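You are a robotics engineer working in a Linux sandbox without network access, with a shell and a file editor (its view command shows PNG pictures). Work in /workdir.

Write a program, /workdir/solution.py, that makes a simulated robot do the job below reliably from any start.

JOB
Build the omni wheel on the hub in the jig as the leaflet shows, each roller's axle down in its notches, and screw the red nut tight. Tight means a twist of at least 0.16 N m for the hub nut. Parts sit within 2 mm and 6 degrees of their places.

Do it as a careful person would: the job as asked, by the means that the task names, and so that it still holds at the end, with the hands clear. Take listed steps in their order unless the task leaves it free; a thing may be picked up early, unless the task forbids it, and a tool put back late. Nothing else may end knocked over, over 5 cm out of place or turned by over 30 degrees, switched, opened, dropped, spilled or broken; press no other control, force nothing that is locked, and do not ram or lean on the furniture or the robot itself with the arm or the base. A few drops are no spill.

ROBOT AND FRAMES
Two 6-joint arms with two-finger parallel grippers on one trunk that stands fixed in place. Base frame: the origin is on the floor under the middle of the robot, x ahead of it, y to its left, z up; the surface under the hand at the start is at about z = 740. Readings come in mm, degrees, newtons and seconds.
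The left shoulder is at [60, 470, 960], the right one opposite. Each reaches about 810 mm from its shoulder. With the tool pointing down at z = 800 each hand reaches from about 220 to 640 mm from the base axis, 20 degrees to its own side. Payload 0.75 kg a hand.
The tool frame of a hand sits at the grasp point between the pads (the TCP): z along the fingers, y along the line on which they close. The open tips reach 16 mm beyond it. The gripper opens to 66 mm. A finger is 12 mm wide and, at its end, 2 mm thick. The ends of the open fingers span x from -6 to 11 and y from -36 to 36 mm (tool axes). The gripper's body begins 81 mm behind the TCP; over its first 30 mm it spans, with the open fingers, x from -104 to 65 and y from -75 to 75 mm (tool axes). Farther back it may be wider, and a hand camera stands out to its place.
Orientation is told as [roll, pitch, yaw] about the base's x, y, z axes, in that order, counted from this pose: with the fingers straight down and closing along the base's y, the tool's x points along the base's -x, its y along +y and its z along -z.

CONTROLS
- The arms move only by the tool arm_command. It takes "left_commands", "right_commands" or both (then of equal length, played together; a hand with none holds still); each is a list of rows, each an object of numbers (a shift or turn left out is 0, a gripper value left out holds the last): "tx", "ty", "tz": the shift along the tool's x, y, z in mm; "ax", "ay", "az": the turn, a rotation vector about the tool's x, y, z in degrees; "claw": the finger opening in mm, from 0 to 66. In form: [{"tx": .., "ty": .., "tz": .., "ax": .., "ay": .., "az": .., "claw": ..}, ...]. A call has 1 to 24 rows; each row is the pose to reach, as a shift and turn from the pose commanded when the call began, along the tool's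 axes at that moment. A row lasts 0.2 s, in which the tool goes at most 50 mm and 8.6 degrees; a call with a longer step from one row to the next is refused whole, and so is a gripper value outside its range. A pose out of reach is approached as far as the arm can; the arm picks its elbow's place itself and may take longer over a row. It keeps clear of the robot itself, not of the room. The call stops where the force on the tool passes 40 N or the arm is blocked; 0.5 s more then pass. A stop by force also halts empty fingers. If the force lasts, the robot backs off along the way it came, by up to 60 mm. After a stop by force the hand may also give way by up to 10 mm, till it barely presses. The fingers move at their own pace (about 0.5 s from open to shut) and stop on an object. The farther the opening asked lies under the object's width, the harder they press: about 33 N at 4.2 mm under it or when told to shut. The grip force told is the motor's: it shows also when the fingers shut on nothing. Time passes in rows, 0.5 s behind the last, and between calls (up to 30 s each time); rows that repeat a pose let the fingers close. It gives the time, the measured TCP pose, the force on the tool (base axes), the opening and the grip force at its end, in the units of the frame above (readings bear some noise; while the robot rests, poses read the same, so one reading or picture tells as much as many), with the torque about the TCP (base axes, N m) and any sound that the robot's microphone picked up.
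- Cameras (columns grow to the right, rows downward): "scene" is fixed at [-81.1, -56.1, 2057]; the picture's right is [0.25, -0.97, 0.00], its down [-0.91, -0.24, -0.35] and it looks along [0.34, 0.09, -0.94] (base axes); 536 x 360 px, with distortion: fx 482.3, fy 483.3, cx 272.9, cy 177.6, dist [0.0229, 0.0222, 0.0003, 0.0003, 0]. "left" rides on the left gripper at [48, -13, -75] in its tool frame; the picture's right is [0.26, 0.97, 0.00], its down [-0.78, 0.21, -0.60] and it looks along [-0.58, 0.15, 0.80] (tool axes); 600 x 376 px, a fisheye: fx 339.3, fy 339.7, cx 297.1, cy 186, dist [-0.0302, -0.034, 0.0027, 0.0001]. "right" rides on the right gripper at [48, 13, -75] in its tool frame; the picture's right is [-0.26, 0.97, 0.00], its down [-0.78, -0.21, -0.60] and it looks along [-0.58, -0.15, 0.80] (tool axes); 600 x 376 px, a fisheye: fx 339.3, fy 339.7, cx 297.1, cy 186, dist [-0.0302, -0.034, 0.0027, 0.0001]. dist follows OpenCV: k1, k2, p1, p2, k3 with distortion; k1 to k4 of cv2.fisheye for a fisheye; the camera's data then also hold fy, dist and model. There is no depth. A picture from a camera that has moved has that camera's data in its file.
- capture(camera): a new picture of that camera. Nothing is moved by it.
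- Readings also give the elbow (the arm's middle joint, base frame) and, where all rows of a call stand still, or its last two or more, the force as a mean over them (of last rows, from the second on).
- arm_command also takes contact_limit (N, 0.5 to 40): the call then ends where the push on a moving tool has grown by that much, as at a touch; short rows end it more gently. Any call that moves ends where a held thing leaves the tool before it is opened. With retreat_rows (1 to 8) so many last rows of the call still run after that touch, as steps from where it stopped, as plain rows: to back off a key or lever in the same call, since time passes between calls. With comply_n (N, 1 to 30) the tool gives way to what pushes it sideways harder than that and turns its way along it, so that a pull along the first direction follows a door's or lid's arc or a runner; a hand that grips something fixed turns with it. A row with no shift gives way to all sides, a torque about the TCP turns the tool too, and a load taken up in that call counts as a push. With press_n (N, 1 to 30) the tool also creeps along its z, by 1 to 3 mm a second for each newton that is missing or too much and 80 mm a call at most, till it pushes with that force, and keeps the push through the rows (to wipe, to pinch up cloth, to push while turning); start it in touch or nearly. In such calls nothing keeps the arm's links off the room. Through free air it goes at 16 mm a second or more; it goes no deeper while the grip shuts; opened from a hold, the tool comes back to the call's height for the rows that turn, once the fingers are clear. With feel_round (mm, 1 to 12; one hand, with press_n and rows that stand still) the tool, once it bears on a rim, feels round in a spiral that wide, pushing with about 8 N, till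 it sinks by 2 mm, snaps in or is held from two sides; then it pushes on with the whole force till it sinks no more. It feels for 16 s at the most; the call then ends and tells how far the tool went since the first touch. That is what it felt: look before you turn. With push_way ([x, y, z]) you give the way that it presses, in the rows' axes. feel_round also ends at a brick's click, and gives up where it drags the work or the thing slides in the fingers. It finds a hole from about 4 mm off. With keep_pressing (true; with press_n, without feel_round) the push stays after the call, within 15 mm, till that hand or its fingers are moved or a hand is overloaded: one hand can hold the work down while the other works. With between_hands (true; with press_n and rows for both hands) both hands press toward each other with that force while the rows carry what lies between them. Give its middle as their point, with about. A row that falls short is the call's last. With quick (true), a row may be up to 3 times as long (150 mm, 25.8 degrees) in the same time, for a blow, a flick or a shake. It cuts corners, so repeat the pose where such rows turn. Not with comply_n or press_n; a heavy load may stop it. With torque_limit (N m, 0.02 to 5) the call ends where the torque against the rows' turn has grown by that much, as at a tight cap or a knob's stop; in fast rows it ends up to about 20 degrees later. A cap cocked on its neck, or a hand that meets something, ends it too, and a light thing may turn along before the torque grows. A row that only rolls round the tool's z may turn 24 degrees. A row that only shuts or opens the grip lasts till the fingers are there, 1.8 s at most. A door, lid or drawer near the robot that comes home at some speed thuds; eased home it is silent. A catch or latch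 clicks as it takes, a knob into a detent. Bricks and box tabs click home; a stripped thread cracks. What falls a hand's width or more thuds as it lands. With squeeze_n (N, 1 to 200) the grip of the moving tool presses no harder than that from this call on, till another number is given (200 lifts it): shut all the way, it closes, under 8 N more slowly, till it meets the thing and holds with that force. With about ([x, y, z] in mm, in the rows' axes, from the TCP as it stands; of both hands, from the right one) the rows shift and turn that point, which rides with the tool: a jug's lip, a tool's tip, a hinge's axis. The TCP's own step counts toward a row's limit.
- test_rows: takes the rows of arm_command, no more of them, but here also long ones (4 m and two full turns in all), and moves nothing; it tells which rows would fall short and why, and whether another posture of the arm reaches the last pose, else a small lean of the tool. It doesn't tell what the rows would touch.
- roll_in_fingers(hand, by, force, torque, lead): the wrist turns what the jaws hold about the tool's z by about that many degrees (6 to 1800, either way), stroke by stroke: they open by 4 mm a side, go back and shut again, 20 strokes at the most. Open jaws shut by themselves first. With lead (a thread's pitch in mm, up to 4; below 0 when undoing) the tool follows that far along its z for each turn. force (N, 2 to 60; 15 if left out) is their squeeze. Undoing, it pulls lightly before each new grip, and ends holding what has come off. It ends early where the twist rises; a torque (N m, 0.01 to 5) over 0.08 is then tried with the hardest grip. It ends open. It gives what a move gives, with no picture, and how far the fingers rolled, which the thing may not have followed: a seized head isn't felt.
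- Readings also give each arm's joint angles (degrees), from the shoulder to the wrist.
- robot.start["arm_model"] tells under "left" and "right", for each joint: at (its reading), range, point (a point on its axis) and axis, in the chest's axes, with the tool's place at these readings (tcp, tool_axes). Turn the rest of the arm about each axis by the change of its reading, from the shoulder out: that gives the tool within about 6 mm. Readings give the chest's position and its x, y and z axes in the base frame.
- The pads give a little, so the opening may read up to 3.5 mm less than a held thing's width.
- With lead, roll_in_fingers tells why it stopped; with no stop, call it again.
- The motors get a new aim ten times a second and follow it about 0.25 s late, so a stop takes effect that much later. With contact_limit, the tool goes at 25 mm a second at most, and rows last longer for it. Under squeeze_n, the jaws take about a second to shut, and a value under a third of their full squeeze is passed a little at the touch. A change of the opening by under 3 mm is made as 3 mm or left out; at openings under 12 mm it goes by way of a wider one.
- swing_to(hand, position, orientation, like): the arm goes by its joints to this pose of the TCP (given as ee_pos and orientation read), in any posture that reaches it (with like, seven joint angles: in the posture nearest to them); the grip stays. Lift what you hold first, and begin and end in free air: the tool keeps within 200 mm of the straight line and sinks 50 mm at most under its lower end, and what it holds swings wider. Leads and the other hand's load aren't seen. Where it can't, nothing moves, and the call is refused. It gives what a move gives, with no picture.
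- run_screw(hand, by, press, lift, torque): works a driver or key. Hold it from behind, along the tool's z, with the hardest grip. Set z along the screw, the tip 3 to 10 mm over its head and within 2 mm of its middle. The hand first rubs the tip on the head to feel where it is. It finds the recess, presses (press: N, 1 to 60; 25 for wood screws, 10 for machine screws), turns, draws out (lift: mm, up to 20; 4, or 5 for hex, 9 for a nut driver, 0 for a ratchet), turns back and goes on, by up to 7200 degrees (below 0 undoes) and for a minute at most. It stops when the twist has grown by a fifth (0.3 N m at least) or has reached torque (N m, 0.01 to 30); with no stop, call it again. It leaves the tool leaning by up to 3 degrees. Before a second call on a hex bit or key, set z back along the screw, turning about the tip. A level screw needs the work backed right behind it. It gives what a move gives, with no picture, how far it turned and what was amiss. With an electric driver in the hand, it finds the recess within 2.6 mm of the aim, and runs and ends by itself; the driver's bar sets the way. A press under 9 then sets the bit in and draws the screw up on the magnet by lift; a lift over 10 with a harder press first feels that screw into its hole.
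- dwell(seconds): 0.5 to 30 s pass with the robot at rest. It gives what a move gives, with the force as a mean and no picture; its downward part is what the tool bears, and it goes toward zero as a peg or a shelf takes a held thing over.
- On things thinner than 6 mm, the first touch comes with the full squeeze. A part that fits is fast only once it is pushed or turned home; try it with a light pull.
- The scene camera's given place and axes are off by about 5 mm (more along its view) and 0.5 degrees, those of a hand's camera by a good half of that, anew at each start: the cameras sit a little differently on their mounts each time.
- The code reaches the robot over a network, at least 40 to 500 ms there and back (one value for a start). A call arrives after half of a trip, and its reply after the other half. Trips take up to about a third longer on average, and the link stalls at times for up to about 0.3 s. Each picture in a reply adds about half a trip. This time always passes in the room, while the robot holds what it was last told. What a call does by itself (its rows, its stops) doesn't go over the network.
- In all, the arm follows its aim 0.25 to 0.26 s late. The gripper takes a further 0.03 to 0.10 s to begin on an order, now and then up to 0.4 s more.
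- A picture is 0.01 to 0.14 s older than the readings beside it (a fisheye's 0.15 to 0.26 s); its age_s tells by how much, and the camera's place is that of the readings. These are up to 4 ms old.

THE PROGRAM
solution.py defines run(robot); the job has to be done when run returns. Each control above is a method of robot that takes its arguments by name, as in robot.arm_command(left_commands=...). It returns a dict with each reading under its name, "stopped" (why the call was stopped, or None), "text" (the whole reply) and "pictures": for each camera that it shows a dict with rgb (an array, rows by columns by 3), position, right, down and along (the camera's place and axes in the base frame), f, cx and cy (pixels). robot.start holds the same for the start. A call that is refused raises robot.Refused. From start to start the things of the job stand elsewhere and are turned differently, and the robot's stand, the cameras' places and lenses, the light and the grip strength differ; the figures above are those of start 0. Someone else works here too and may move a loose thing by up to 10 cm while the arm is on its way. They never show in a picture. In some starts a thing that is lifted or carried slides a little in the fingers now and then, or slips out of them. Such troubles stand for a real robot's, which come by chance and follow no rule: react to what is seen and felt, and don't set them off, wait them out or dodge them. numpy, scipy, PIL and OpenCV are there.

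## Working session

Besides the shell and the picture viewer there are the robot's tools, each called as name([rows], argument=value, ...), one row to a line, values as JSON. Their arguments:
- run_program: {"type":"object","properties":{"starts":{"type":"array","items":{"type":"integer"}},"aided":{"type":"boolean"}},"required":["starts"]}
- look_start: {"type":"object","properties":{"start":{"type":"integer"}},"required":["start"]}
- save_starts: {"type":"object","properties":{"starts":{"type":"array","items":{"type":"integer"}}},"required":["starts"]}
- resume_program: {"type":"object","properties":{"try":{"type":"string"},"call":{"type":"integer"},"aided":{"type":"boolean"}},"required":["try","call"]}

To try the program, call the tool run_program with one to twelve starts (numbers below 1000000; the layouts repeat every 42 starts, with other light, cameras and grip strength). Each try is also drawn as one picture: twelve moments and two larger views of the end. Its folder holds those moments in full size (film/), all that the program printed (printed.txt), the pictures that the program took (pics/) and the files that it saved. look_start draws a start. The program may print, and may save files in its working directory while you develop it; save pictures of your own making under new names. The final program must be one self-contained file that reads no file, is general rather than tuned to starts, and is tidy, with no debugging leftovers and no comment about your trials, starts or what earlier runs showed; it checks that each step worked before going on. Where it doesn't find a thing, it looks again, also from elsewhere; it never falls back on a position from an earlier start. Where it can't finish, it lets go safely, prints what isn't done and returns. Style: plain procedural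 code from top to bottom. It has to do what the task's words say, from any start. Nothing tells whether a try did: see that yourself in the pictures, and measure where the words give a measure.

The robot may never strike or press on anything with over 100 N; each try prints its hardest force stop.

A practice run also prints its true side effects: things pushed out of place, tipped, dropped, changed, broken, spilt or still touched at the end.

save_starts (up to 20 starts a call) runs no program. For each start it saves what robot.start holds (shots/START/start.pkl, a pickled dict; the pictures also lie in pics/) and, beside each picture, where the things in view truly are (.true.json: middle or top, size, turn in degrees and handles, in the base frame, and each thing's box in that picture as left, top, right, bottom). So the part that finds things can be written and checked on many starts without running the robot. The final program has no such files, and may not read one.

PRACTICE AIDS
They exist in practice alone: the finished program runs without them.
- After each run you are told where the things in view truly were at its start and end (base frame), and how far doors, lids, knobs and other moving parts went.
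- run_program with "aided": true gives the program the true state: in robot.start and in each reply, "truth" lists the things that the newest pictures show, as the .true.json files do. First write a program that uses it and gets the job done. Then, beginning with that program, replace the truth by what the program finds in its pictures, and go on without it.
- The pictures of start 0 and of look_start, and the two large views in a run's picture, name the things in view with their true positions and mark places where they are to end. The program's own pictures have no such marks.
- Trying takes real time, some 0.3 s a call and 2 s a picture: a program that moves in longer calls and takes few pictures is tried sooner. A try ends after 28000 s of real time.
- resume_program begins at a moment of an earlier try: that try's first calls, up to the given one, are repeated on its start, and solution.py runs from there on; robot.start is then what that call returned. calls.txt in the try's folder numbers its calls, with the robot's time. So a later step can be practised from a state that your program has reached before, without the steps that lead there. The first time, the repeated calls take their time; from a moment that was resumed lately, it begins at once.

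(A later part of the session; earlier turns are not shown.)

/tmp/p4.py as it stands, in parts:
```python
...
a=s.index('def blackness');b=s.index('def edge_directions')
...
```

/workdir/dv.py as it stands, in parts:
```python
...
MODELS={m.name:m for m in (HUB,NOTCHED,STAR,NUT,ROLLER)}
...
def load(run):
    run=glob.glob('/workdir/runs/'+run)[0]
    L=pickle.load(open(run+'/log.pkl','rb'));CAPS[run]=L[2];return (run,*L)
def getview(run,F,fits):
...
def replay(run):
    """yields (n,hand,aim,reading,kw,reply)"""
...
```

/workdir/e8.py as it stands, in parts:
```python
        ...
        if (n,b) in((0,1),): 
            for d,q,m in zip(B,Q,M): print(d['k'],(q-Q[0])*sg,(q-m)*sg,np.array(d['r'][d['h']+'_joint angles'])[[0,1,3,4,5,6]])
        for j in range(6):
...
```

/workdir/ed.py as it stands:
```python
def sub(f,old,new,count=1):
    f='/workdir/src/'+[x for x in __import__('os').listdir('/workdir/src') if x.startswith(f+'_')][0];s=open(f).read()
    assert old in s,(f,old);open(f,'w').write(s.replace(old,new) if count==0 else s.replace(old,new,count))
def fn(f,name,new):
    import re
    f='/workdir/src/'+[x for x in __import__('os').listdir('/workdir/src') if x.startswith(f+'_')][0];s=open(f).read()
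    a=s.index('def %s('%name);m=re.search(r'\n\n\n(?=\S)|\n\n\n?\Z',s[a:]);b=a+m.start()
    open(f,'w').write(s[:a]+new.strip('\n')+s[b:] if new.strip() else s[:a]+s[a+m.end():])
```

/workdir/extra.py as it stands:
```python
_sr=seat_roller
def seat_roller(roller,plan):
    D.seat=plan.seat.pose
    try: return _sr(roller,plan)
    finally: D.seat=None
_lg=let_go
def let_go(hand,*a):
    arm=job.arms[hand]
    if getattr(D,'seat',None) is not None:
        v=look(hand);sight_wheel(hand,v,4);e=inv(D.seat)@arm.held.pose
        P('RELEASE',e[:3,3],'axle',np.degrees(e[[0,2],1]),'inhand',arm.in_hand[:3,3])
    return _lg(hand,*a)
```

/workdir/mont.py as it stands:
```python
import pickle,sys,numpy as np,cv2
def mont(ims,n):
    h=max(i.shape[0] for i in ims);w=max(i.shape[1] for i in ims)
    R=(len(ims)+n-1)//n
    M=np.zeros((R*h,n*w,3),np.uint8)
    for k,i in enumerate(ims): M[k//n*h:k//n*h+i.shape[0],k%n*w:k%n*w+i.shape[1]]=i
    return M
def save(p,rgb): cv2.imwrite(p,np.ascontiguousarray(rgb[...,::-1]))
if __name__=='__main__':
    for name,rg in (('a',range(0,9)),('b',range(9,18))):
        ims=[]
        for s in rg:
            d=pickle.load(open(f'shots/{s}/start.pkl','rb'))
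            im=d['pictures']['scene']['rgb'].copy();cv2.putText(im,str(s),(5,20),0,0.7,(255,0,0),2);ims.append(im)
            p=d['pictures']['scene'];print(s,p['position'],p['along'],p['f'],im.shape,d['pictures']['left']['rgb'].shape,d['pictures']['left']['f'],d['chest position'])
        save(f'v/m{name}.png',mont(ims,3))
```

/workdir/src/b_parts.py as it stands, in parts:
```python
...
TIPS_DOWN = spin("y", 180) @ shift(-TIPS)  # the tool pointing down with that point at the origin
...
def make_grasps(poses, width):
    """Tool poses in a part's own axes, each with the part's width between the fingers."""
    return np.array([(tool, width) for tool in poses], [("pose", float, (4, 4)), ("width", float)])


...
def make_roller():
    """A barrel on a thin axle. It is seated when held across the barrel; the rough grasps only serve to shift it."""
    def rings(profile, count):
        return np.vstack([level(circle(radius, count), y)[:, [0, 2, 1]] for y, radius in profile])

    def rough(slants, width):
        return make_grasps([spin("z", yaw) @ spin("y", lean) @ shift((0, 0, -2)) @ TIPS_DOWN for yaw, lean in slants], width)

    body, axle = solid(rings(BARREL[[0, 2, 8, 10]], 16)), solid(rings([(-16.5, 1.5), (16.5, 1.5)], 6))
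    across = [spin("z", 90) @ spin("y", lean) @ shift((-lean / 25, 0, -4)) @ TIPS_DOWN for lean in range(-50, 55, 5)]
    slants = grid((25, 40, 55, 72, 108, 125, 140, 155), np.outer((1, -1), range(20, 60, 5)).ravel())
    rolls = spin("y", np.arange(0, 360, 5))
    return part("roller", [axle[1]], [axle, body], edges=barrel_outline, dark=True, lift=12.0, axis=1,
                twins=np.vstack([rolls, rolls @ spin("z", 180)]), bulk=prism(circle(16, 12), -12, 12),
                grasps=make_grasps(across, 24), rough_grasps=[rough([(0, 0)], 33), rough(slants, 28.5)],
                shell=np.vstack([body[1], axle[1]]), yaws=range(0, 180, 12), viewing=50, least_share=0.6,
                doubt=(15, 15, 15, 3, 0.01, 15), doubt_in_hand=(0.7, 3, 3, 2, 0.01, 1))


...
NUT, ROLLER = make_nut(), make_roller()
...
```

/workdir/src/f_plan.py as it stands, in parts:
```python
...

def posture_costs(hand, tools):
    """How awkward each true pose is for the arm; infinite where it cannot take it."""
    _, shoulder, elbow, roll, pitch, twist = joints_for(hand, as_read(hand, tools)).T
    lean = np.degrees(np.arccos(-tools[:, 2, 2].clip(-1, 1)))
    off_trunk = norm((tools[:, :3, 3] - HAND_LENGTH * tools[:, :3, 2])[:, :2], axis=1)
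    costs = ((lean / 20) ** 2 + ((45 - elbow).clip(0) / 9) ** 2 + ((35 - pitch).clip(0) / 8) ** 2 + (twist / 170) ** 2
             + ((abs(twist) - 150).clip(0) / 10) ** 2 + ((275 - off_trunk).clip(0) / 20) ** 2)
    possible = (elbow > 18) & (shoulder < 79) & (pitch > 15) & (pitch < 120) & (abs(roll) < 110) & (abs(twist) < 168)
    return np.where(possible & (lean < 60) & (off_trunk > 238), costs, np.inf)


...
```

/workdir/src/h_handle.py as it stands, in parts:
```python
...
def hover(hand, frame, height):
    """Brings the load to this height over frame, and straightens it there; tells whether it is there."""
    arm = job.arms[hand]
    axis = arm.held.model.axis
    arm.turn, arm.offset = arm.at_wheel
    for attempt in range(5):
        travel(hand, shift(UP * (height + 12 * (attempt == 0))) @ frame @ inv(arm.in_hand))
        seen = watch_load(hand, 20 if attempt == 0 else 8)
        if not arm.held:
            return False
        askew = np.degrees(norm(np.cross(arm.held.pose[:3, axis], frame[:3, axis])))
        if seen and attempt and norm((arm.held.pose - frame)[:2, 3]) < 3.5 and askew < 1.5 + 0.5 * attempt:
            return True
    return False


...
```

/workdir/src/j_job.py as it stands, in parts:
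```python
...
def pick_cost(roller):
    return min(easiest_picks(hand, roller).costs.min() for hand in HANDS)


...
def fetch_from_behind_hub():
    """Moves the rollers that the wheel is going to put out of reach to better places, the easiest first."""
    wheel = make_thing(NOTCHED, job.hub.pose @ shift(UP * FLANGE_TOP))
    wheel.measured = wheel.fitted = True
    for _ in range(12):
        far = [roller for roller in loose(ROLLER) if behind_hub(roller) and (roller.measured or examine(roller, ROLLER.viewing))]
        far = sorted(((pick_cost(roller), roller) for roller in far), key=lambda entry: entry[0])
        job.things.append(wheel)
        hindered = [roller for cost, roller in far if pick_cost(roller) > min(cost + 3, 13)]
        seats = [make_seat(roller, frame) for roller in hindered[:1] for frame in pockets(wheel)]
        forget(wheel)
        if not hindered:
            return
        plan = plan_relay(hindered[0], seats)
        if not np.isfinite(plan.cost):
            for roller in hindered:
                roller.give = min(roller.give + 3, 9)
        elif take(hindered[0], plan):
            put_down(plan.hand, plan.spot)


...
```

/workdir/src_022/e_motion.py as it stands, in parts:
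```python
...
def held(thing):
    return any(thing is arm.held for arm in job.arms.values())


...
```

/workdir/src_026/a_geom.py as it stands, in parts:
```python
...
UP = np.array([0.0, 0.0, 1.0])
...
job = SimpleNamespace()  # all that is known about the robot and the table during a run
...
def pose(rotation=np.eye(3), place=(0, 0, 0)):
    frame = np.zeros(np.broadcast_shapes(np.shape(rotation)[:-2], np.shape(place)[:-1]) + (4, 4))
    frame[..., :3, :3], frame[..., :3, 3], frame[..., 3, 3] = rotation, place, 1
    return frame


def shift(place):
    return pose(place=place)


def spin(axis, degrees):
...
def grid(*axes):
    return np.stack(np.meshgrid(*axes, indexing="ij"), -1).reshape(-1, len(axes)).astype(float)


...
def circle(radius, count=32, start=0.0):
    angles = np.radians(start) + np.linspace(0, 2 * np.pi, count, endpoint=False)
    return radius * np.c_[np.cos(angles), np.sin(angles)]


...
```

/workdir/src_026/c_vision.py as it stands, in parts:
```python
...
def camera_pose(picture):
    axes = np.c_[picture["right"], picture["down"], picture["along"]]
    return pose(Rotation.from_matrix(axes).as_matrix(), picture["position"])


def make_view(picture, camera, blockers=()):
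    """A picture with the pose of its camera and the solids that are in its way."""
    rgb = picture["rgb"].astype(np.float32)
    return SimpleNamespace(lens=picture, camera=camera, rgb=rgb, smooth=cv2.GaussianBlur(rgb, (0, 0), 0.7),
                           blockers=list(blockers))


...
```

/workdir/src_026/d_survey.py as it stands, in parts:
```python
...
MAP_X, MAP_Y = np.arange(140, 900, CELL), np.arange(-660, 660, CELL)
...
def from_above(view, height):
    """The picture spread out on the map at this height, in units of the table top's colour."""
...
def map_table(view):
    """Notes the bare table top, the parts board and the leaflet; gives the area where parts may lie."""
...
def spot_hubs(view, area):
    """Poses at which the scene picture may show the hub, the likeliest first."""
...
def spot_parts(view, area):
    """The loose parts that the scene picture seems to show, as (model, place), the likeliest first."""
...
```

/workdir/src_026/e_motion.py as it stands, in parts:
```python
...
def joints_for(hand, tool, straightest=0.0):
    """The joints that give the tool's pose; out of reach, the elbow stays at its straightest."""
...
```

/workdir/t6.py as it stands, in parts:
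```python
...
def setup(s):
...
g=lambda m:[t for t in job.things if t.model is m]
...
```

```bash
cd /workdir && grep -v nudge runs/028_start13/log.txt | awk '$1>=120 && $1<=142' | cut -c1-190; echo ......; grep -v nudge runs/028_start13/log.txt | awk '$1>=518 && $1<=540' | cut -c1-170
```

```text
 122   246  glide left [362.2  46.4 748. ] [-0. -0. -1.] 8 -> 7.3
 126   249  glide left [362.2  46.4 748. ] [-0. -0. -1.] 0.3 -> 0.5
 127   252  set_claw left 0 -> None
 128   253  move_straight left [ 0.  0. 25.] -> True
 129   253  fit roller #129 45 0.73 d [-1.1 -0.2 -0.3] own [ 0.1 -1.1 -0.3] rot [0.2 0.  0.9]
 129   253 -> True
 129   253 seat_roller roller[359.  44. 773.] plan(left 0.8 w24 <[494.  118.9 783.3] y135.6 t0.0>)
 129   253  hover left <[494.  118.9 783.3] y-44.4 t5.0> 28
 130   257   travel left <[497.2 123.5 834.1] y-135.0 t5.1> err [-4.6 -1.7 -5.1] [ 0.4  0.3 -0.7] j [-39.  61.  44.   2.  72. -82.] True
 131   257   fit notched plate #131 331 0.86 d [0.2 0.8 0.3] own [-0.8  0.2  0.3] rot [ 0.   0.2 -0. ]
 131   257   fit roller #131 46 0.74 d [-0.  0.  0.] own [-0.  0.  0.] rot [-0.2  0.   0.3]
 132   259   travel left <[497.2 123.5 822.1] y-135.0 t5.1> err [-3.2 -3.5 -0.1] [-0.1 -0.2 -0.7] j [-39.  62.  44.   2.  71. -82.] True
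 133   259   fit notched plate #133 333 0.91 d [ 0.1 -0.3 -0.3] own [ 0.3  0.1 -0.3] rot [ 0.1 -0.  -0.1]
 133   259   fit roller #133 46 0.74 d [-0.  -0.1  0.2] own [ 0.1 -0.1  0.2] rot [ 0.2 -0.   0. ]
 134   261   travel left <[497.2 123.5 822.1] y-135.0 t5.1> err [-4.4 -3.8 -1.8] [ 0.2 -0.1 -0.5] j [-39.  62.  45.   2.  70. -82.] True
 135   261   fit notched plate #135 322 0.91 d [ 0.1 -0.   0. ] own [0.  0.1 0. ] rot [-0.  -0.1 -0.1]
 135   261   fit roller #135 42 0.68 d [-0.  -0.1  0.1] own [ 0.  -0.1  0.1] rot [-0.1  0.   0.2]
 136   263   travel left <[497.2 123.5 822.1] y-135.0 t5.1> err [-4.3 -2.6 -1.7] [ 0.3  0.  -0.3] j [-39.  62.  45.   2.  71. -82.] True
 137   263   fit notched plate #137 326 0.91 d [-0.1 -0.1 -0.1] own [ 0.1 -0.1 -0.1] rot [-0.   0.1  0. ]
 137   263   fit roller #137 43 0.69 d [-0.  -0.1  0.2] own [ 0.1 -0.1  0.2] rot [0.2 0.  0.1]
 138   264   travel left <[497.2 123.5 822.1] y-135.0 t5.1> err [-3.6 -3.  -2.8] [-0.  -0.  -0.4] j [-39.  62.  45.   2.  70. -82.] True
 139   264   fit notched plate #139 318 0.89 d [-0.1 -0.1 -0.1] own [ 0.1 -0.1 -0.1] rot [-0.  0. -0.]
 139   264   fit roller #139 41 0.66 d [-0.  -0.   0.1] own [ 0.  -0.   0.1] rot [-0.   0.   0.2]
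 139   264  -> False
 139   264 -> False
 139   264 put_down left None
 141   272  travel left <[364.1 146.4 780.9] y137.5 t0.7> err [-0.3 -2.   0.5] [-0.2 -0.1 -0. ] j [-48.  48.  79.   4.  55.  -5.] True
......
 518   685   set_claw left 42.0 -> None
 519   686   move_straight left [ 0.  0. 32.] -> True
 520   686   fit notched plate #520 375 0.85 d [ 0.2  1.1 -0.2] own [-1.1  0.2 -0.2] rot [0.  0.1 0.4]
 520   686  check_roller left . roller[530.  34. 783.] <[530.3  33.9 783.2] y-89.4 t0.0> -> True
 520   686 -> True
 520   686 === checkpoint 9
 520   686 locate roller
 520   686 -> roller[630.  57. 752.]
 520   686 plan_move roller[630.  57. 752.] [.] -> plan(left inf w24 <[565.5  48.9 783.2] y-44.4 t0.0>)
 520   686 survey
 522   698  travel left <[ 169.8  598.2 1008.5] y-132.6 t3.2> err [-0.6  0.8  1. ] [ 0.3 -0.1 -0.5] j [ 45. -25. 120.   0.  85.   1.] True
 523   698 locate roller
 523   698 -> roller[630.  57. 752.]
 523   698 plan_move roller[630.  57. 752.] [.] -> plan(left inf w24 <[565.5  48.9 783.2] y-44.4 t0.0>)
 523   698 survey
 524   698 locate roller
 524   698 -> roller[630.  57. 752.]
 524   698 plan_move roller[630.  57. 752.] [.] -> plan(left inf w24 <[565.5  48.9 783.2] y-44.4 t0.0>)
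 524   698 survey
 525   698 locate roller
 525   698  examine roller[ 668. -322.  752.] 50
 526   711   travel right <[ 617.8 -322.   878.6] y-180.0 t15.0> err [-1.2  1.6  5.2] [ 0.7 -0.5  0.1] j [14. 55. 47. -3. 66. 18.] True
 527   711   fit roller #527 39 0.61 d [-1.9  9.3 -7. ] own [-1.9  9.3 -7. ] rot [0.2 0.  0.9]
 527   711   fit roller #527 38 0.59 d [-1.   0.   1.8] own [-1.   0.   1.8] rot [ 0.  -0.   0.1]
 527   711   fit roller #527 38 0.59 d [ 3.4 -0.2 -5.7] own [ 3.4 -0.3 -5.7] rot [-0.1 -0.   0.1]
 527   711   fit roller #527 39 0.61 d [  7.7  -0.4 -13.2] own [  7.7  -0.6 -13.2] rot [-0.1 -0.   0.1]
 527   711   fit roller #527 31 0.50 d [ 6.7 -0.4 -8.9] own [-0.5 -6.7 -8.9] rot [-0.   0.   0.4]
 527   711   fit roller #527 32 0.52 d [ 11.3  -0.7 -17.3] own [ -0.8 -11.4 -17.3] rot [-0.3  0.   1.1]
 527   711   fit roller #527 32 0.52 d [ 15.1  -0.9 -24.1] own [ -1.1 -15.2 -24. ] rot [-0.5  0.   0.9]
 527   711   fit roller #527 38 0.61 d [-0.5 -0.1  0.8] own [-0.5 -0.1  0.8] rot [-0.4 -0.   0. ]
 527   711   fit roller #527 33 0.52 d [ 4.1 -0.6 -7. ] own [ 4.1 -0.6 -7. ] rot [-0.4 -0.   1.1]
 527   711   fit roller #527 35 0.55 d [  9.1  -0.7 -15.7] own [  9.1  -0.9 -15.7] rot [-0.2 -0.   1.2]
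 527   711   fit roller #527 32 0.52 d [  8.5  -0.8 -12.8] own [ -1.   -8.5 -12.8] rot [-0.3 -0.   0.4]
 527   711   fit roller #527 32 0.52 d [ 12.5  -1.  -19.7] own [ -1.2 -12.6 -19.7] rot [-0.3 -0.   0.6]
 527   711   fit roller #527 27 0.44 d [ 16.4  -1.3 -26.5] own [ -1.5 -16.5 -26.4] rot [-0.3 -0.   1.1]
 527   711  -> False
 527   711  survey
 528   718   travel right <[ 164.9 -579.2 1013.1] y138.0 t2.7> err [-0.2 -0.4  0.2] [ 0.1 -0.8  0.2] j [-46. -25. 120.   1.  85.  -1.] True
 529   718  examine roller[ 698. -318.  752.] 75
 530   724   travel right <[ 623.7 -318.   895.6] y-180.0 t20.0> err [-2.8  1.9  4. ] [0.4 0.  0.2] j [15. 52. 49. -5. 62. 20.] True
 531   724   fit roller #531 31 0.50 d [ 27.8   4.5 -17.8] own [-26.2 -10.2 -17.8] rot [ 1.4  0.  -0.1]
 531   724   fit roller #531 34 0.55 d [ 6.2 -0.4 -8.1] own [-6.1 -1.1 -8. ] rot [1.5 0.  1.1]
 531   724   fit roller #531 26 0.42 d [-5.4 -0.4  3.8] own [5.4 0.7 3.8] rot [ 2.5 -0.5 -3.5]
 531   724   fit roller #531 35 0.56 d [-6.8 -0.7  2.7] own [ 6.8 -0.2  2.7] rot [ 1.9 -0.4 -0.8]
 531   724   fit roller #531 28 0.44 d [-10.9  -2.7   5.7] own [  1.2 -11.    6. ] rot [0.1 0.  3.4]
 531   724   fit roller #531 27 0.42 d [-5.  -3.2 -1.7] own [ 2.5 -5.4 -1.6] rot [-0.1 -0.   3.3]
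 531   724   fit roller #531 27 0.42 d [-9.  -1.5  2.1] own [ 0.3 -9.1  2.3] rot [-0.  -0.   0.8]
 531   724   fit roller #531 38 0.61 d [ 5.2 -0.7 -6.7] own [-5.2 -0.6 -6.6] rot [2.5 0.  0.7]
 531   724   fit roller #531 29 0.47 d [-5.5 -0.4  3.8] own [5.5 0.7 3.8] rot [ 1.8 -0.4 -3.2]
 531   724   fit roller #531 30 0.47 d [-0.2 -0.2 -2.8] own [ 0.2  0.2 -2.8] rot [-0.5 -0.2 -0.6]
 531   724   fit roller #531 29 0.45 d [-4.4 -0.6  0.2] own [ 1.5 -4.2  0.3] rot [0.2 0.  2.1]
 531   724   fit roller #531 31 0.48 d [ 0.7 -1.  -5.9] own [ 0.8  0.8 -6. ] rot [0.  0.  2.2]
 531   724   fit roller #531 33 0.52 d [  5.5  -1.2 -11.6] own [ -0.    5.3 -11.8] rot [-0.   0.   3.1]
 531   724  -> False
 531   724  survey
 532   730   travel right <[ 164.9 -579.2 1013.1] y138.0 t2.7> err [ 0.2 -0.5  0.8] [ 0.2 -0.6  0.1] j [-46. -25. 120.   1.  85.  -1.] True
 533   730  examine roller[ 758. -324.  752.] 50
 535   738   travel right <[ 676.8 -324.   861.3] y-180.0 t30.0> err [0.1 2.5 4.6] [ 0.6 -0.4  0.1] j [14. 60. 44. -9. 49. 22.] True
 536   738   fit roller #536 37 0.58 d [14.1 12.3  0.2] own [14.1 12.3  0.2] rot [-0.8 -0.   0.8]
 536   738   fit roller #536 37 0.58 d [-9.2  0.2  8. ] own [-9.2  0.2  8. ] rot [-0.2  0.  -0. ]
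 536   738   fit roller #536 36 0.56 d [-1.2 -0.2  0.9] own [-1.2 -0.2  0.9] rot [-0.4  0.  -1.1]
 536   738   fit roller #536 36 0.56 d [ 7.7 -0.3 -6.9] own [ 7.7 -0.3 -6.9] rot [-0.3  0.  -0.9]
 536   738   fit roller #536 25 0.39 d [-1.8 -0.1 -0.5] own [-0.   1.8 -0.5] rot [-0.3  0.   1.1]
 536   738   fit roller #536 27 0.42 d [-10.9  -1.1   8. ] own [-1.  10.8  8.2] rot [-0.3 -0.   0.6]
 536   738   fit roller #536 25 0.39 d [-7.4 -1.5  4.3] own [-1.4  7.3  4.4] rot [-0.4 -0.   1.3]
 536   738   fit roller #536 37 0.60 d [-8.6 -0.7  7.6] own [-8.3 -2.2  7.6] rot [-1.6 -0.   3.8]
 536   738   fit roller #536 35 0.56 d [-2.3 -0.8  1.7] own [-2.1 -1.2  1.7] rot [-0.7 -0.   4.5]
 536   738   fit roller #536 44 0.69 d [ 5.1 -0.3 -1.6] own [ 5.1 -0.3 -1.6] rot [ 1.2 -0.  -0.4]
 536   738   fit roller #536 31 0.48 d [-3.1 -0.6  3.8] own [-0.5  3.   3.8] rot [ 0.   0.1 -4.5]
 536   738   fit roller #536 31 0.48 d [ 5.6 -0.7 -4.1] own [-0.8 -5.5 -4.1] rot [ 0.1  0.1 -4.2]
 536   738   fit roller #536 32 0.50 d [-12.7  -1.8   8.5] own [-1.6 12.6  8.7] rot [-0.5 -0.   1.9]
 536   738  -> False
 536   738  survey
 538   745   travel right <[ 164.9 -579.2 1013.1] y138.0 t2.7> err [ 0.  -2.2  0.4] [ 0.4 -0.9  0. ] j [-47. -25. 120.   1.  85.  -2.] True
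 539   745 -> roller[630.  57. 752.]
 539   745 plan_move roller[630.  57. 752.] [.] -> plan(left inf w24 <[565.5  48.9 783.2] y-44.4 t0.0>)
 539   745 survey
 540   745 locate roller
 540   745 -> roller[630.  57. 752.]
 540   745 plan_move roller[630.  57. 752.] [.] -> plan(left inf w24 <[565.5  48.9 783.2] y-44.4 t0.0>)
 540   745 survey
```

```bash
cd /workdir && cat > e31.py <<'EOF'
from dv import *
import json
run=glob.glob('runs/'+sys.argv[1])[0]
ps=sorted(glob.glob(run+'/pics/*scene.png'),key=lambda p:int(p.split('/')[-1].split('_')[0]));print([p.split('/')[-1] for p in ps])
p=ps[int(sys.argv[2])];J=json.load(open(p[:-4]+'.json'));J['rgb']=cv2.imread(p)[...,::-1].copy();J.setdefault('model','pinhole')
v=make_view(J,camera_pose(J));job.area=map_table(v);job.hub=SimpleNamespace(pose=spot_hubs(v,job.area)[0]);print(job.hub.pose[:3,3])
im=(from_above(v,12)*130).clip(0,255).astype(np.uint8).copy();im[~job.area]//=2
for m,pl in spot_parts(v,job.area):
    print(m.name,pl);cv2.circle(im,(int((pl[1]-MAP_Y[0])/2),int((pl[0]-MAP_X[0])/2)),9,(255,0,0),1)
save('v/a.png',cv2.resize(im[::-1,::-1].copy(),None,fx=2,fy=2,interpolation=cv2.INTER_CUBIC))
EOF
python3 e31.py 028_start13 2
```

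```text
['000_scene.png', '003_scene.png', '023_scene.png', '051_scene.png', '254_scene.png', '565_scene.png', '566_scene.png', '567_scene.png', '571_scene.png', '575_scene.png', '581_scene.png', '582_scene.png', '583_scene.png', '584_scene.png', '588_scene.png', '592_scene.png', '598_scene.png', '599_scene.png', '600_scene.png', '604_scene.png', '608_scene.png', '614_scene.png', '615_scene.png', '616_scene.png', '617_scene.png', '618_scene.png']
[529.77  83.89 739.95]
notched plate [ 426. -192.  740.]
star plate [ 594. -180.  740.]
nut [408. 368. 740.]
nut [ 580. -336.  740.]
nut [ 580. -382.  740.]
roller [490. 360. 752.]
roller [620. 178. 752.]
roller [572.  -8. 752.]
roller [436. 128. 752.]
roller [418.  12. 752.]
roller [634.  56. 752.]
roller [340. 304. 752.]
roller [562. 226. 761.]
roller [ 668. -322.  752.]
roller [ 702. -320.  752.]
roller [ 758. -324.  752.]
```

View /workdir/v/a.png

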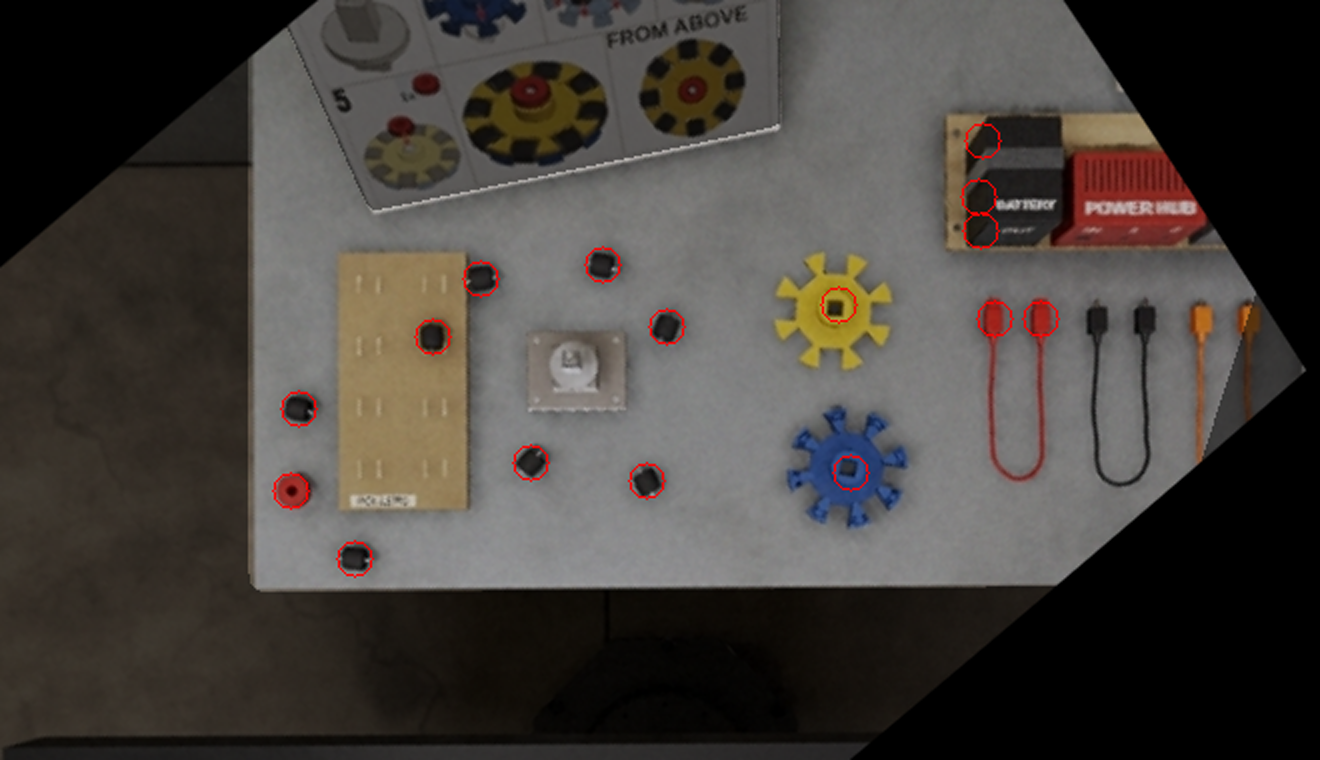

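```bash
cd /workdir && python3 -c "
import pickle,numpy as np
np.set_printoptions(suppress=True,precision=2,linewidth=200)
s=pickle.load(open('shots/13/start.pkl','rb'))
m=s['arm_model']['left']
for k in m: print(k,np.array(m[k]).tolist() if k in('at','range','slides') else '')
"; cat > e32.py <<'EOF'
from dv import *
mx=[]
for r in sorted(glob.glob('runs/02*')):
    if not glob.glob(r+'/log.pkl'): continue
    for n,h,aim,rd,kw,rep in replay(r[5:]):
        j=np.array(rep[h+'_joint angles']);ja=joints_for(h,aim);jr=joints_for(h,rd)
        mx.append(np.r_[j,jr,ja])
mx=np.array(mx);print(mx.min(0));print(mx.max(0))
o=np.argsort(-mx[:,8])[:5];print(mx[o])
EOF
python3 e32.py; grep -l "out of reach" runs/*/log.txt; grep -h "out of reach" runs/*/log.txt | cut -c1-400 | head -5
```

```text
at [12.99, -0.51, 0.0, 95.65, 0.17, 85.7, 12.93]
range [[-175.0, 175.0], [-104.0, 70.0], [0.0, 0.0], [2.0, 178.0], [-175.0, 175.0], [-105.0, 126.0], [-175.0, 175.0]]
point 
axis 
slides [False, False, False, False, False, False, False]
tcp 
tool_axes 
[ -46.6   -37.1     0.     25.4  -100.1     8.   -167.    -74.27  -25.81   14.27 -100.21    7.86 -163.58  -74.34  -25.88   12.5   -99.53    7.78 -163.65]
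[ 74.2   70.3    0.   138.8   58.5   96.2  168.7   69.16  81.58 127.6   53.03  96.11 168.85  69.12  81.15 127.63  52.68  96.15 168.79]
[[ 36.3   70.3    0.    39.2   23.5   28.2  -37.2  -36.25  81.58  27.97 -23.59  28.21  37.18 -36.34  80.99  27.32 -23.95  28.07  37.37]
 [ 36.1   70.2    0.    39.5   24.3   28.3  -37.8  -36.11  81.4   28.24 -24.4   28.26  37.87 -36.34  80.99  27.32 -23.95  28.07  37.37]
 [ 36.1   69.8    0.    40.2   24.7   27.9  -38.2  -36.14  80.95  29.13 -24.66  27.71  38.15 -36.32  80.48  28.21 -24.27  27.74  37.74]
 [ 56.1   69.7    0.    30.8   -9.2   36.9    8.    56.13  80.83  19.69  -9.18  36.9    8.12  55.85  81.04  18.66  -9.17  36.94   8.22]
 [ 56.1   69.6    0.    30.8   -9.1   37.1    8.1   56.11  80.78  19.78  -9.12  36.86   8.13  55.85  80.92  18.66  -9.15  37.05   8.19]]
```

```bash
cd /workdir && cat > e33.py <<'EOF'
from dv import *
class Un(pickle.Unpickler):
    def persistent_load(s,k): return MODELS.get(k)
def ck(p):
    n,v=Un(open(p,'rb')).load();vars(job).update(v)
if __name__=='__main__':
  for p in sorted(glob.glob('runs/02[2-8]*/ck2.pkl')):
    try: ck(p)
    except Exception as e: print(p,e);continue
    print(p[5:-8],*[f"{h} {Rotation.from_matrix(a.at_wheel[0]).as_rotvec(degrees=True).round(1)} {a.at_wheel[1].round()}" for h,a in job.arms.items()])
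EOF
python3 e33.py
```

```text
022_start1 left [ 0.8  0.5 -0.8] [ 3.  4. -3.] right [-0.6 -0.9  1.7] [ 1.  2. -1.]
022_start2 left [1.  0.4 0.1] [-7.  3. -1.] right [-0.   1.8 -3.1] [-5. -4. -2.]
022_start3 left [ 2.2  0.2 -5.4] [-3. 19. -4.] right [ 3.3 -1.1 -1.7] [-8. 17.  2.]
022_start4 left [-1.7 -2.4 -1.5] [ -3. -18.   8.] right [ 1.   1.7 -5.7] [  5. -15.  -1.]
022_start6 left [ 2.2 -1.9 -0.2] [ 17. -12.  -2.] right [ 2.9  1.2 -2. ] [ 19. -10.   5.]
022_start9 left [ 0.9 -0.9  1.3] [ 2.  1. -1.] right [-2.8 -1.7  2. ] [ 2.  7. -4.]
024_start16 left [ 0.2 -2.9 -4. ] [11. -1.  2.] right [ 2.4  2.5 -2.5] [13.  0.  0.]
024_start27 left [ 0.2 -0.6  1.5] [ 0.  2. -1.] right [ 3.2 -1.7 -0. ] [-3. 10.  3.]
024_start4 left [-1.7 -2.4 -1.6] [ -3. -19.   8.] right [ 1.   1.7 -6.7] [  6. -14.  -1.]
024_start9 left [ 1.  -0.9  1.4] [ 2.  1. -1.] right [-2.7 -1.7  1.6] [ 2.  8. -4.]
025_start17 left [ 2.6 -4.9 -1.5] [ 5. -6. -2.] right [-1.1 -0.3  2.1] [ 8.  4. -2.]
025_start58 left [ 0.4 -2.9 -3.7] [  6. -15.   2.] right [ 2.8  2.2 -3. ] [  6. -16.  -0.]
025_start9 left [ 1.1 -0.8  1.2] [ 2.  2. -1.] right [-2.8 -1.7  1.7] [ 2.  8. -4.]
028_start13 left [-3.6  0.8  1.9] [-12.   4.  -1.] right [-0.9 -2.6  3. ] [-15.  11.   2.]
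028_start17 left [ 2.6 -4.9 -1.6] [ 5. -7. -2.] right [-1.1 -0.3  2.7] [ 9.  4. -2.]
028_start9 left [ 0.9 -1.   1.4] [2. 1. 1.] right [-2.9 -1.7  2.1] [ 2.  8. -4.]
```

```bash
cd /workdir && cat > e34.py <<'EOF'
from t6 import *
import t6,dv
G=dv.pick_cost.__globals__
src=open('src/f_plan.py').read();a=src.index('def posture_costs');src=src[a:src.index('\n\n\n',a)]
def limits(sh,tw,el,pi): exec(src.replace('shoulder < 79','shoulder < %g'%sh).replace('twist) < 168','twist) < %g'%tw).replace('elbow > 18','elbow > %g'%el).replace('pitch > 15','pitch > %g'%pi),G)
def rough(slants,width,d,back=0): return make_grasps([spin("z", yaw) @ spin("y", lean) @ shift((0, 0, d)) @ TIPS_DOWN for yaw, lean in slants], width)
base=list(ROLLER.rough_grasps)
sh=rough(grid((0,12,24,156,168),(-50,-45,-40,-35,35,40,45,50)),24,4.5)
for name,lim,rg in (('now',(79,168,18,15),base),('loose',(80.5,172,16,10),base),('loose+shallow',(80.5,172,16,10),base+[sh])):
  limits(*lim);ROLLER.rough_grasps=rg;o=name
  for s,xy in ((13,(644,54)),(9,(636,30)),(9,(621,3)),(26,(602,-1))):
    setup(s);r=min(g(ROLLER),key=lambda t:norm(t.pose[:2,3]-xy));job.things=[t for t in job.things if t.model is not ROLLER or t is r]
    rng=np.random.default_rng(0);c=[]
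    for k in range(24):
        for a in job.arms.values(): a.turn=Rotation.from_rotvec(rng.normal(size=3)*2.2,degrees=True).as_matrix();a.offset=rng.normal(size=3)*4
        c.append(pick_cost(r))
    o+='  %d: %.2f med %.0f'%(s,np.isfinite(c).mean(),np.median(c))
  print(o,flush=True)
EOF
python3 e34.py
```

```text
now  13: 0.50 med inf  9: 0.88 med 9  9: 0.46 med inf  26: 1.00 med 7
loose  13: 0.83 med 13  9: 0.96 med 8  9: 0.92 med 10  26: 1.00 med 7
loose+shallow  13: 0.92 med 8  9: 0.96 med 8  9: 0.96 med 9  26: 1.00 med 6
```

```bash
cd /workdir && cat > /tmp/p.py <<'EOF'
exec(open('ed.py').read())
sub('f','''             + ((abs(twist) - 150).clip(0) / 10) ** 2 + ((275 - off_trunk).clip(0) / 20) ** 2)
    possible = (elbow > 18) & (shoulder < 79) & (pitch > 15) & (pitch < 120) & (abs(roll) < 110) & (abs(twist) < 168)''','''             + ((abs(twist) - 150).clip(0) / 8) ** 2 + ((275 - off_trunk).clip(0) / 20) ** 2 + (shoulder - 78).clip(0) ** 2)
    possible = (elbow > 16) & (shoulder < 80.5) & (pitch > 11) & (pitch < 120) & (abs(roll) < 110) & (abs(twist) < 172)''')
sub('b','''    def rough(slants, width):
        return make_grasps([spin("z", yaw) @ spin("y", lean) @ shift((0, 0, -2)) @ TIPS_DOWN for yaw, lean in slants], width)
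''','''    def rough(yaws, leans, height, width):
        return make_grasps([spin("z", yaw) @ spin("y", lean) @ shift(UP * height) @ TIPS_DOWN
                            for yaw, lean in grid(yaws, np.outer((1, -1), leans).ravel())], width)
''')
sub('b','''    slants = grid((25, 40, 55, 72, 108, 125, 140, 155), np.outer((1, -1), range(20, 60, 5)).ravel())
''','''    aslant = rough((25, 40, 55, 72, 108, 125, 140, 155), range(20, 60, 5), -2, 28.5)
    by_the_ends = rough((-22, -11, 0, 11, 22), (30, 40, 50), 4.5, 24.5)
''')
sub('b','rough_grasps=[rough([(0, 0)], 33), rough(slants, 28.5)]','rough_grasps=[aslant, by_the_ends]')
sub('h','norm((arm.held.pose - frame)[:2, 3]) < 3.5 and','norm((arm.held.pose - frame)[:2, 3]) < 3 + 1.5 * attempt and')
sub('j','min(cost + 3, 13)','min(cost + 3, 12)')
EOF
python3 /tmp/p.py; sed -i "s/^for name,lim,rg in .*/for name,lim,rg in (('now',(79,168,18,15),base),):/" e34.py; python3 e34.py;  grep -v nudge runs/028_start9/log.txt | awk '$1>=18 && $1<=134' | grep -v "fit roller" | cut -c1-170; grep -v nudge runs/028_start9/log.txt | awk '$1>=500 && $1<=516' | cut -c1-170
```

```text
now  13: 0.88 med 13  9: 0.96 med 10  9: 0.92 med 10  26: 1.00 med 6
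  18    43 === checkpoint 1
  18    43 fetch_from_behind_hub
  18    43  examine roller[640.  36. 752.] 50
  20    51   travel left <[606.9  56.1 804.6] y114.8 t35.0> err [-2.6  0.8 -3.2] [ 0.5  0.6 -0.2] j [-38.  70.  39.   4.  37.  20.] True
  21    51  -> True
  21    51  take roller[640.  37. 752.] plan(left 17.3 w28 None)
  22    59   travel left <[618.1  64.  787.3] y146.9 t48.1> err [ 0.3 -1.   1.4] [ 0.  -0.  -0.3] j [-32.  69.  50. -47.  21.  46.] True
  23    59  -> False
  23    59  examine roller[640.  37. 752.] 50
  24    63   travel left <[606.5  56.8 804.5] y150.0 t35.0> err [-0.3  2.3 -2.9] [0.2 0.6 0.3] j [-38.  70.  39.   4.  37. -10.] True
  25    63  -> True
  25    63  take roller[640.  37. 752.] plan(left 17.1 w28 None)
  26    69   travel left <[618.   63.8 787.4] y143.1 t48.0> err [-1.3 -1.7 -0.2] [ 0.1  0.  -0.4] j [-32.  70.  50. -47.  21.  49.] True
  32    73   glide left [643.4  35.7 750.7] [ 0.5 -0.6 -0.7] 8 -> 8.1
  35    76   glide left [643.4  35.7 750.7] [ 0.5 -0.6 -0.7] 0.3 -> 0.2
  36    77   set_claw left 0 -> None
  37    78   move_straight left [ 0.  0. 25.] -> True
  38    78  -> True
  38    78  put_down left <[330.  50. 752.] y144.0 t0.0>
  39    83   travel left <[331.5  45.9 783.1] y174.8 t22.7> err [ 0.3 -0.9  0. ] [-0.1  0.1  0.1] j [-65.  60.  59.  21.  71. -70.] True
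  46    88   glide left [330.  50. 752.] [-0. -0. -1.] -14 -> -2.0
  46    88   let_go left
  47    90    set_claw left 47.5 -> None
  48    92    move_straight left [ 0.  0. 32.] -> True
  48    92  take roller[626.  11. 752.] plan(left 14.4 w28 None)
  49    98   travel left <[600.7  32.5 788.3] y128.7 t46.4> err [-0.8  1.5 -3.2] [ 0.6  0.5 -0.1] j [-38.  69.  49. -16.  17.  25.] True
  51   101   travel left <[608.6  31.4 784.5] y121.0 t45.8> err [-2.3 -0.7 -3.6] [ 0.2  0.4 -0.5] j [-36.  73.  43. -31.  23.  46.] True
  56   104   glide left [628.5   7.3 750.6] [ 0.5 -0.6 -0.7] 8 -> 7.6
  59   106   glide left [628.5   7.3 750.6] [ 0.5 -0.6 -0.7] 0.3 -> 0.8
  60   108   set_claw left 0 -> None
  61   109   move_straight left [ 0.  0. 25.] -> True
  62   109  -> True
  62   109  put_down left <[318. -66. 752.] y144.0 t0.0>
  63   113   travel left <[322.5 -60.6 781.2] y84.4 t40.7> err [ 0.1  0.5 -0.3] [ 0.1 -0.3 -0.3] j [-51.  67.  54. -49.  57.  79.] True
  68   117   glide left [318. -66. 752.] [-0. -0. -1.] -14 -> 3.4
  68   117   let_go left
  69   118    set_claw left 43.6 -> None
  70   120    move_straight left [ 0.  0. 32.] -> True
  70   120 locate notched plate
  70   120  examine notched plate[ 374. -242.  740.] 80
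  72   129   travel left <[ 182.   591.1 1012.1] y-133.6 t1.4> err [ 1.  -0.3  1.2] [-0.1 -0.1 -0.2] j [ 45. -25. 120.  -0.  85.   0.] True
  74   136   travel right <[ 360.2 -250.   834.3] y-150.0 t5.0> err [ 0.  -1.3  0.1] [-0.1  0.1 -0.1] j [ 34.  24. 108.   4.  42.   3.] True
  75   136   fit notched plate #75 722 0.94 d [ 4.6  5.5 -2.7] own [ 7.  -1.3 -2.7] rot [-0.8  0.5  1.2]
  75   136  -> True
  75   136 -> notched plate[ 379. -237.  740.]
  75   136 plan_move notched plate[ 379. -237.  740.] [.] -> plan(right 1.2 w34 <[493.1 -14.3 771.8] y0.9 t0.0>)
  75   136 rehearse plan(right 1.2 w34 <[493.1 -14.3 771.8] y0.9 t0.0>)
  76   140  travel right <[483.7 -22.4 869.3] y-139.1 t15.0> err [-2.2 -1.4 -1.7] [-0.3  0.4  0.1] j [46. 58. 44.  2. 63.  7.] True
  77   140  fit hub #77 264 0.77 d [-0.9 -0.6 -2. ] own [-0.9 -0.6 -2. ] rot [-0.7  0.5 -0. ]
  78   142  travel right <[490.2 -16.9 837.4] y-139.1 t15.0> err [-1.8 -0.6 -2. ] [-0.1  0.4  0.1] j [46. 63. 40.  2. 62.  7.] True
  79   142  fit hub #79 284 0.77 d [0.8 1.  0.5] own [0.8 0.9 0.5] rot [ 0.2 -0.2  0.1]
  79   142 -> True
  79   142 take notched plate[ 379. -237.  740.] plan(right 1.2 w34 <[493.1 -14.3 771.8] y0.9 t0.0>)
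  80   147  travel right <[ 380.1 -245.6  798. ] y-78.7 t14.1> err [2.5 2.3 1.8] [ 0.1 -0.4  0.4] j [ 26.  33. 104.  26.  41. -93.] True
  81   147  fit notched plate #81 560 0.92 d [ 4.3 -1.1  0.4] own [ 1.1 -4.3  0.3] rot [-0.7 -0.8 -0.4]
  82   149  travel right <[ 383.2 -245.6  792.1] y-78.9 t14.3> err [2.6 1.9 2. ] [-0.  -0.4  0.4] j [ 26.  34. 105.  27.  39. -94.] True
  83   149  fit notched plate #83 548 0.93 d [-0.1 -0.1 -0.3] own [-0.2  0.  -0.3] rot [-0.1 -0.1 -0.1]
  87   152  glide right [ 382.7 -237.8  747.4] [-0.   0.2 -1. ] 8 -> 8.4
  90   154  glide right [ 382.7 -237.8  747.4] [-0.   0.2 -1. ] 0.3 -> -0.3
  91   156  set_claw right 0 -> None
  92   158  move_straight right [ 0.  0. 25.] -> True
  93   158  fit notched plate #93 508 0.91 d [-0.1  0.6  0.9] own [0.4 0.3 0.9] rot [-0.   0.3 -0.2]
  93   158 -> True
  93   158 seat_plate notched plate[ 380. -240.  762.] plan(right 1.2 w34 <[493.1 -14.3 771.8] y0.9 t0.0>)
  94   162  travel right <[492.  -15.2 848.5] y-139.0 t15.2> err [-0.2  0.6  1.4] [ 0.1  0.2 -0.1] j [46. 63. 38.  2. 64.  7.] True
  95   162  fit notched plate #95 498 0.90 d [ 0.2  0.2 -5.1] own [ 0.2  0.2 -5.1] rot [ 0.1 -0.2  1.4]
  96   164  travel right <[491.9 -15.3 853.6] y-140.5 t15.0> err [-0.5 -1.8 -3.3] [-0.3  0.5  0.1] j [46. 63. 37.  1. 65.  8.] True
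  97   164  fit notched plate #97 500 0.90 d [ 0. -0.  0.] own [ 0. -0.  0.] rot [-0.  0. -0.]
 103   168  glide right [493.1 -14.3 771.8] [-0. -0. -1.] 31.5 -> 31.1
 111   174  glide right [493.1 -14.3 771.8] [-0. -0. -1.] 0.5 -> 22.8
 111   174  let_go right
 112   176   set_claw right 52.6 -> None
 113   177   move_straight right [ 0.  0. 32.] -> True
 113   177  plate_is_down right notched plate[493. -14. 772.]
 114   179   travel right <[481.6 -34.3 856.8] y-120.0 t15.0> err [-0.6  1.4 -1.7] [-0.1  0.1 -0. ] j [ 43.  58.  47.   8.  61. -17.] True
 115   179   fit notched plate #115 202 0.27 d [15.5 12.8 -6.3] own [15.7 12.5 -6.3] rot [-1.2  1.8  0.5]
 116   181   travel right <[476.  -44.1 879.6] y-120.0 t15.0> err [-0.1  1.4 -1.6] [ 0.1  0.  -0. ] j [ 43.  54.  50.   8.  62. -18.] True
 117   181   fit notched plate #117 231 0.31 d [-1.8 -1.9 13.9] own [-1.9 -1.9 13.9] rot [-2.2  2.7 -0.4]
 117   181  -> False
 117   181  press_plate right plan(right 1.2 w34 <[493.1 -14.3 771.8] y0.9 t0.0>)
 118   184   travel right <[492.6 -14.8 824.8] y-139.1 t15.0> err [-1.1 -1.9 -3.1] [-0.5  0.5  0.1] j [46. 65. 39.  2. 61.  6.] True
 131   193   glide right [493.1 -14.3 779.2] [-0. -0. -1.] -12 -> -0.9
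 132   195   move_straight right [ 0.  0. 32.] -> True
 132   195  plate_is_down right notched plate[493. -14. 772.]
 133   197   travel right <[481.6 -34.3 856.8] y-120.0 t15.0> err [-0.2  1.4 -2.2] [-0.   0.  -0.1] j [ 43.  58.  47.   8.  61. -17.] True
 134   197   fit notched plate #134 607 0.90 d [-1.  -1.1  1.5] own [-1.  -1.1  1.5] rot [ 0.1 -0.1 -0.2]
 134   197   fit hub top #134 64 0.81 d [0.  0.  0.5] own [0.  0.  0.5] rot [-0.  0. -0.]
 134   197  -> True
 134   197 -> True
 134   197 === checkpoint 2
 134   197 locate roller
 134   197  examine roller[644. 274. 752.] 50
 501   608   fit notched plate #501 334 0.88 d [-0.8 -0.4 -1.1] own [-0.8 -0.4 -1.1] rot [-0.  -1.3  0.1]
 501   608   fit roller #501 31 0.48 d [-0.6  0.6  3.4] own [-0.1 -0.6  3.4] rot [-0.3 -0.  -0.4]
 501   608  -> True
 507   613  glide right [543.1 -13.6 783.3] [-0. -0. -1.] 9.5 -> 9.1
 508   613  fit notched plate #508 338 0.84 d [0.8 0.3 0.4] own [0.8 0.3 0.4] rot [ 0.2 -0.1 -0.2]
 508   613  fit roller #508 38 0.59 d [-0.7  0.9  4.1] own [-0.1 -0.9  4.2] rot [-0.4  0.  -0.5]
 512   616  glide right [543.1 -13.6 783.3] [-0. -0. -1.] 2 -> 6.2
 513   616  fit notched plate #513 310 0.89 d [0.2 0.2 0.8] own [0.2 0.2 0.8] rot [0.1 1.2 1. ]
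 513   616  fit roller #513 38 0.59 d [-0.1 -0.   0.2] own [0.  0.  0.2] rot [-0.3  0.   0.4]
 514   618  move_straight right [ 0.   0.  23.7] -> True
 514   618 -> False
 514   618 put_down right None
 516   628  travel right <[323.2 -95.7 773.5] y-124.7 t21.9> err [1.8 2.2 1. ] [ 0.4 -0.5 -0.2] j [53. 60. 59.  2. 81. -5.] True
```

```bash
cd /workdir && python3 mk.py 0 13 && python3 t3.py 0
```

```text
0 hub 440,30: r8 | l0 l8 r1 l0 l0 l0 l1 l8 | r4 l2    pockets 1/0 5/1 1/5 0/inf 0/10 0/2 0/1 0/0 5s
```

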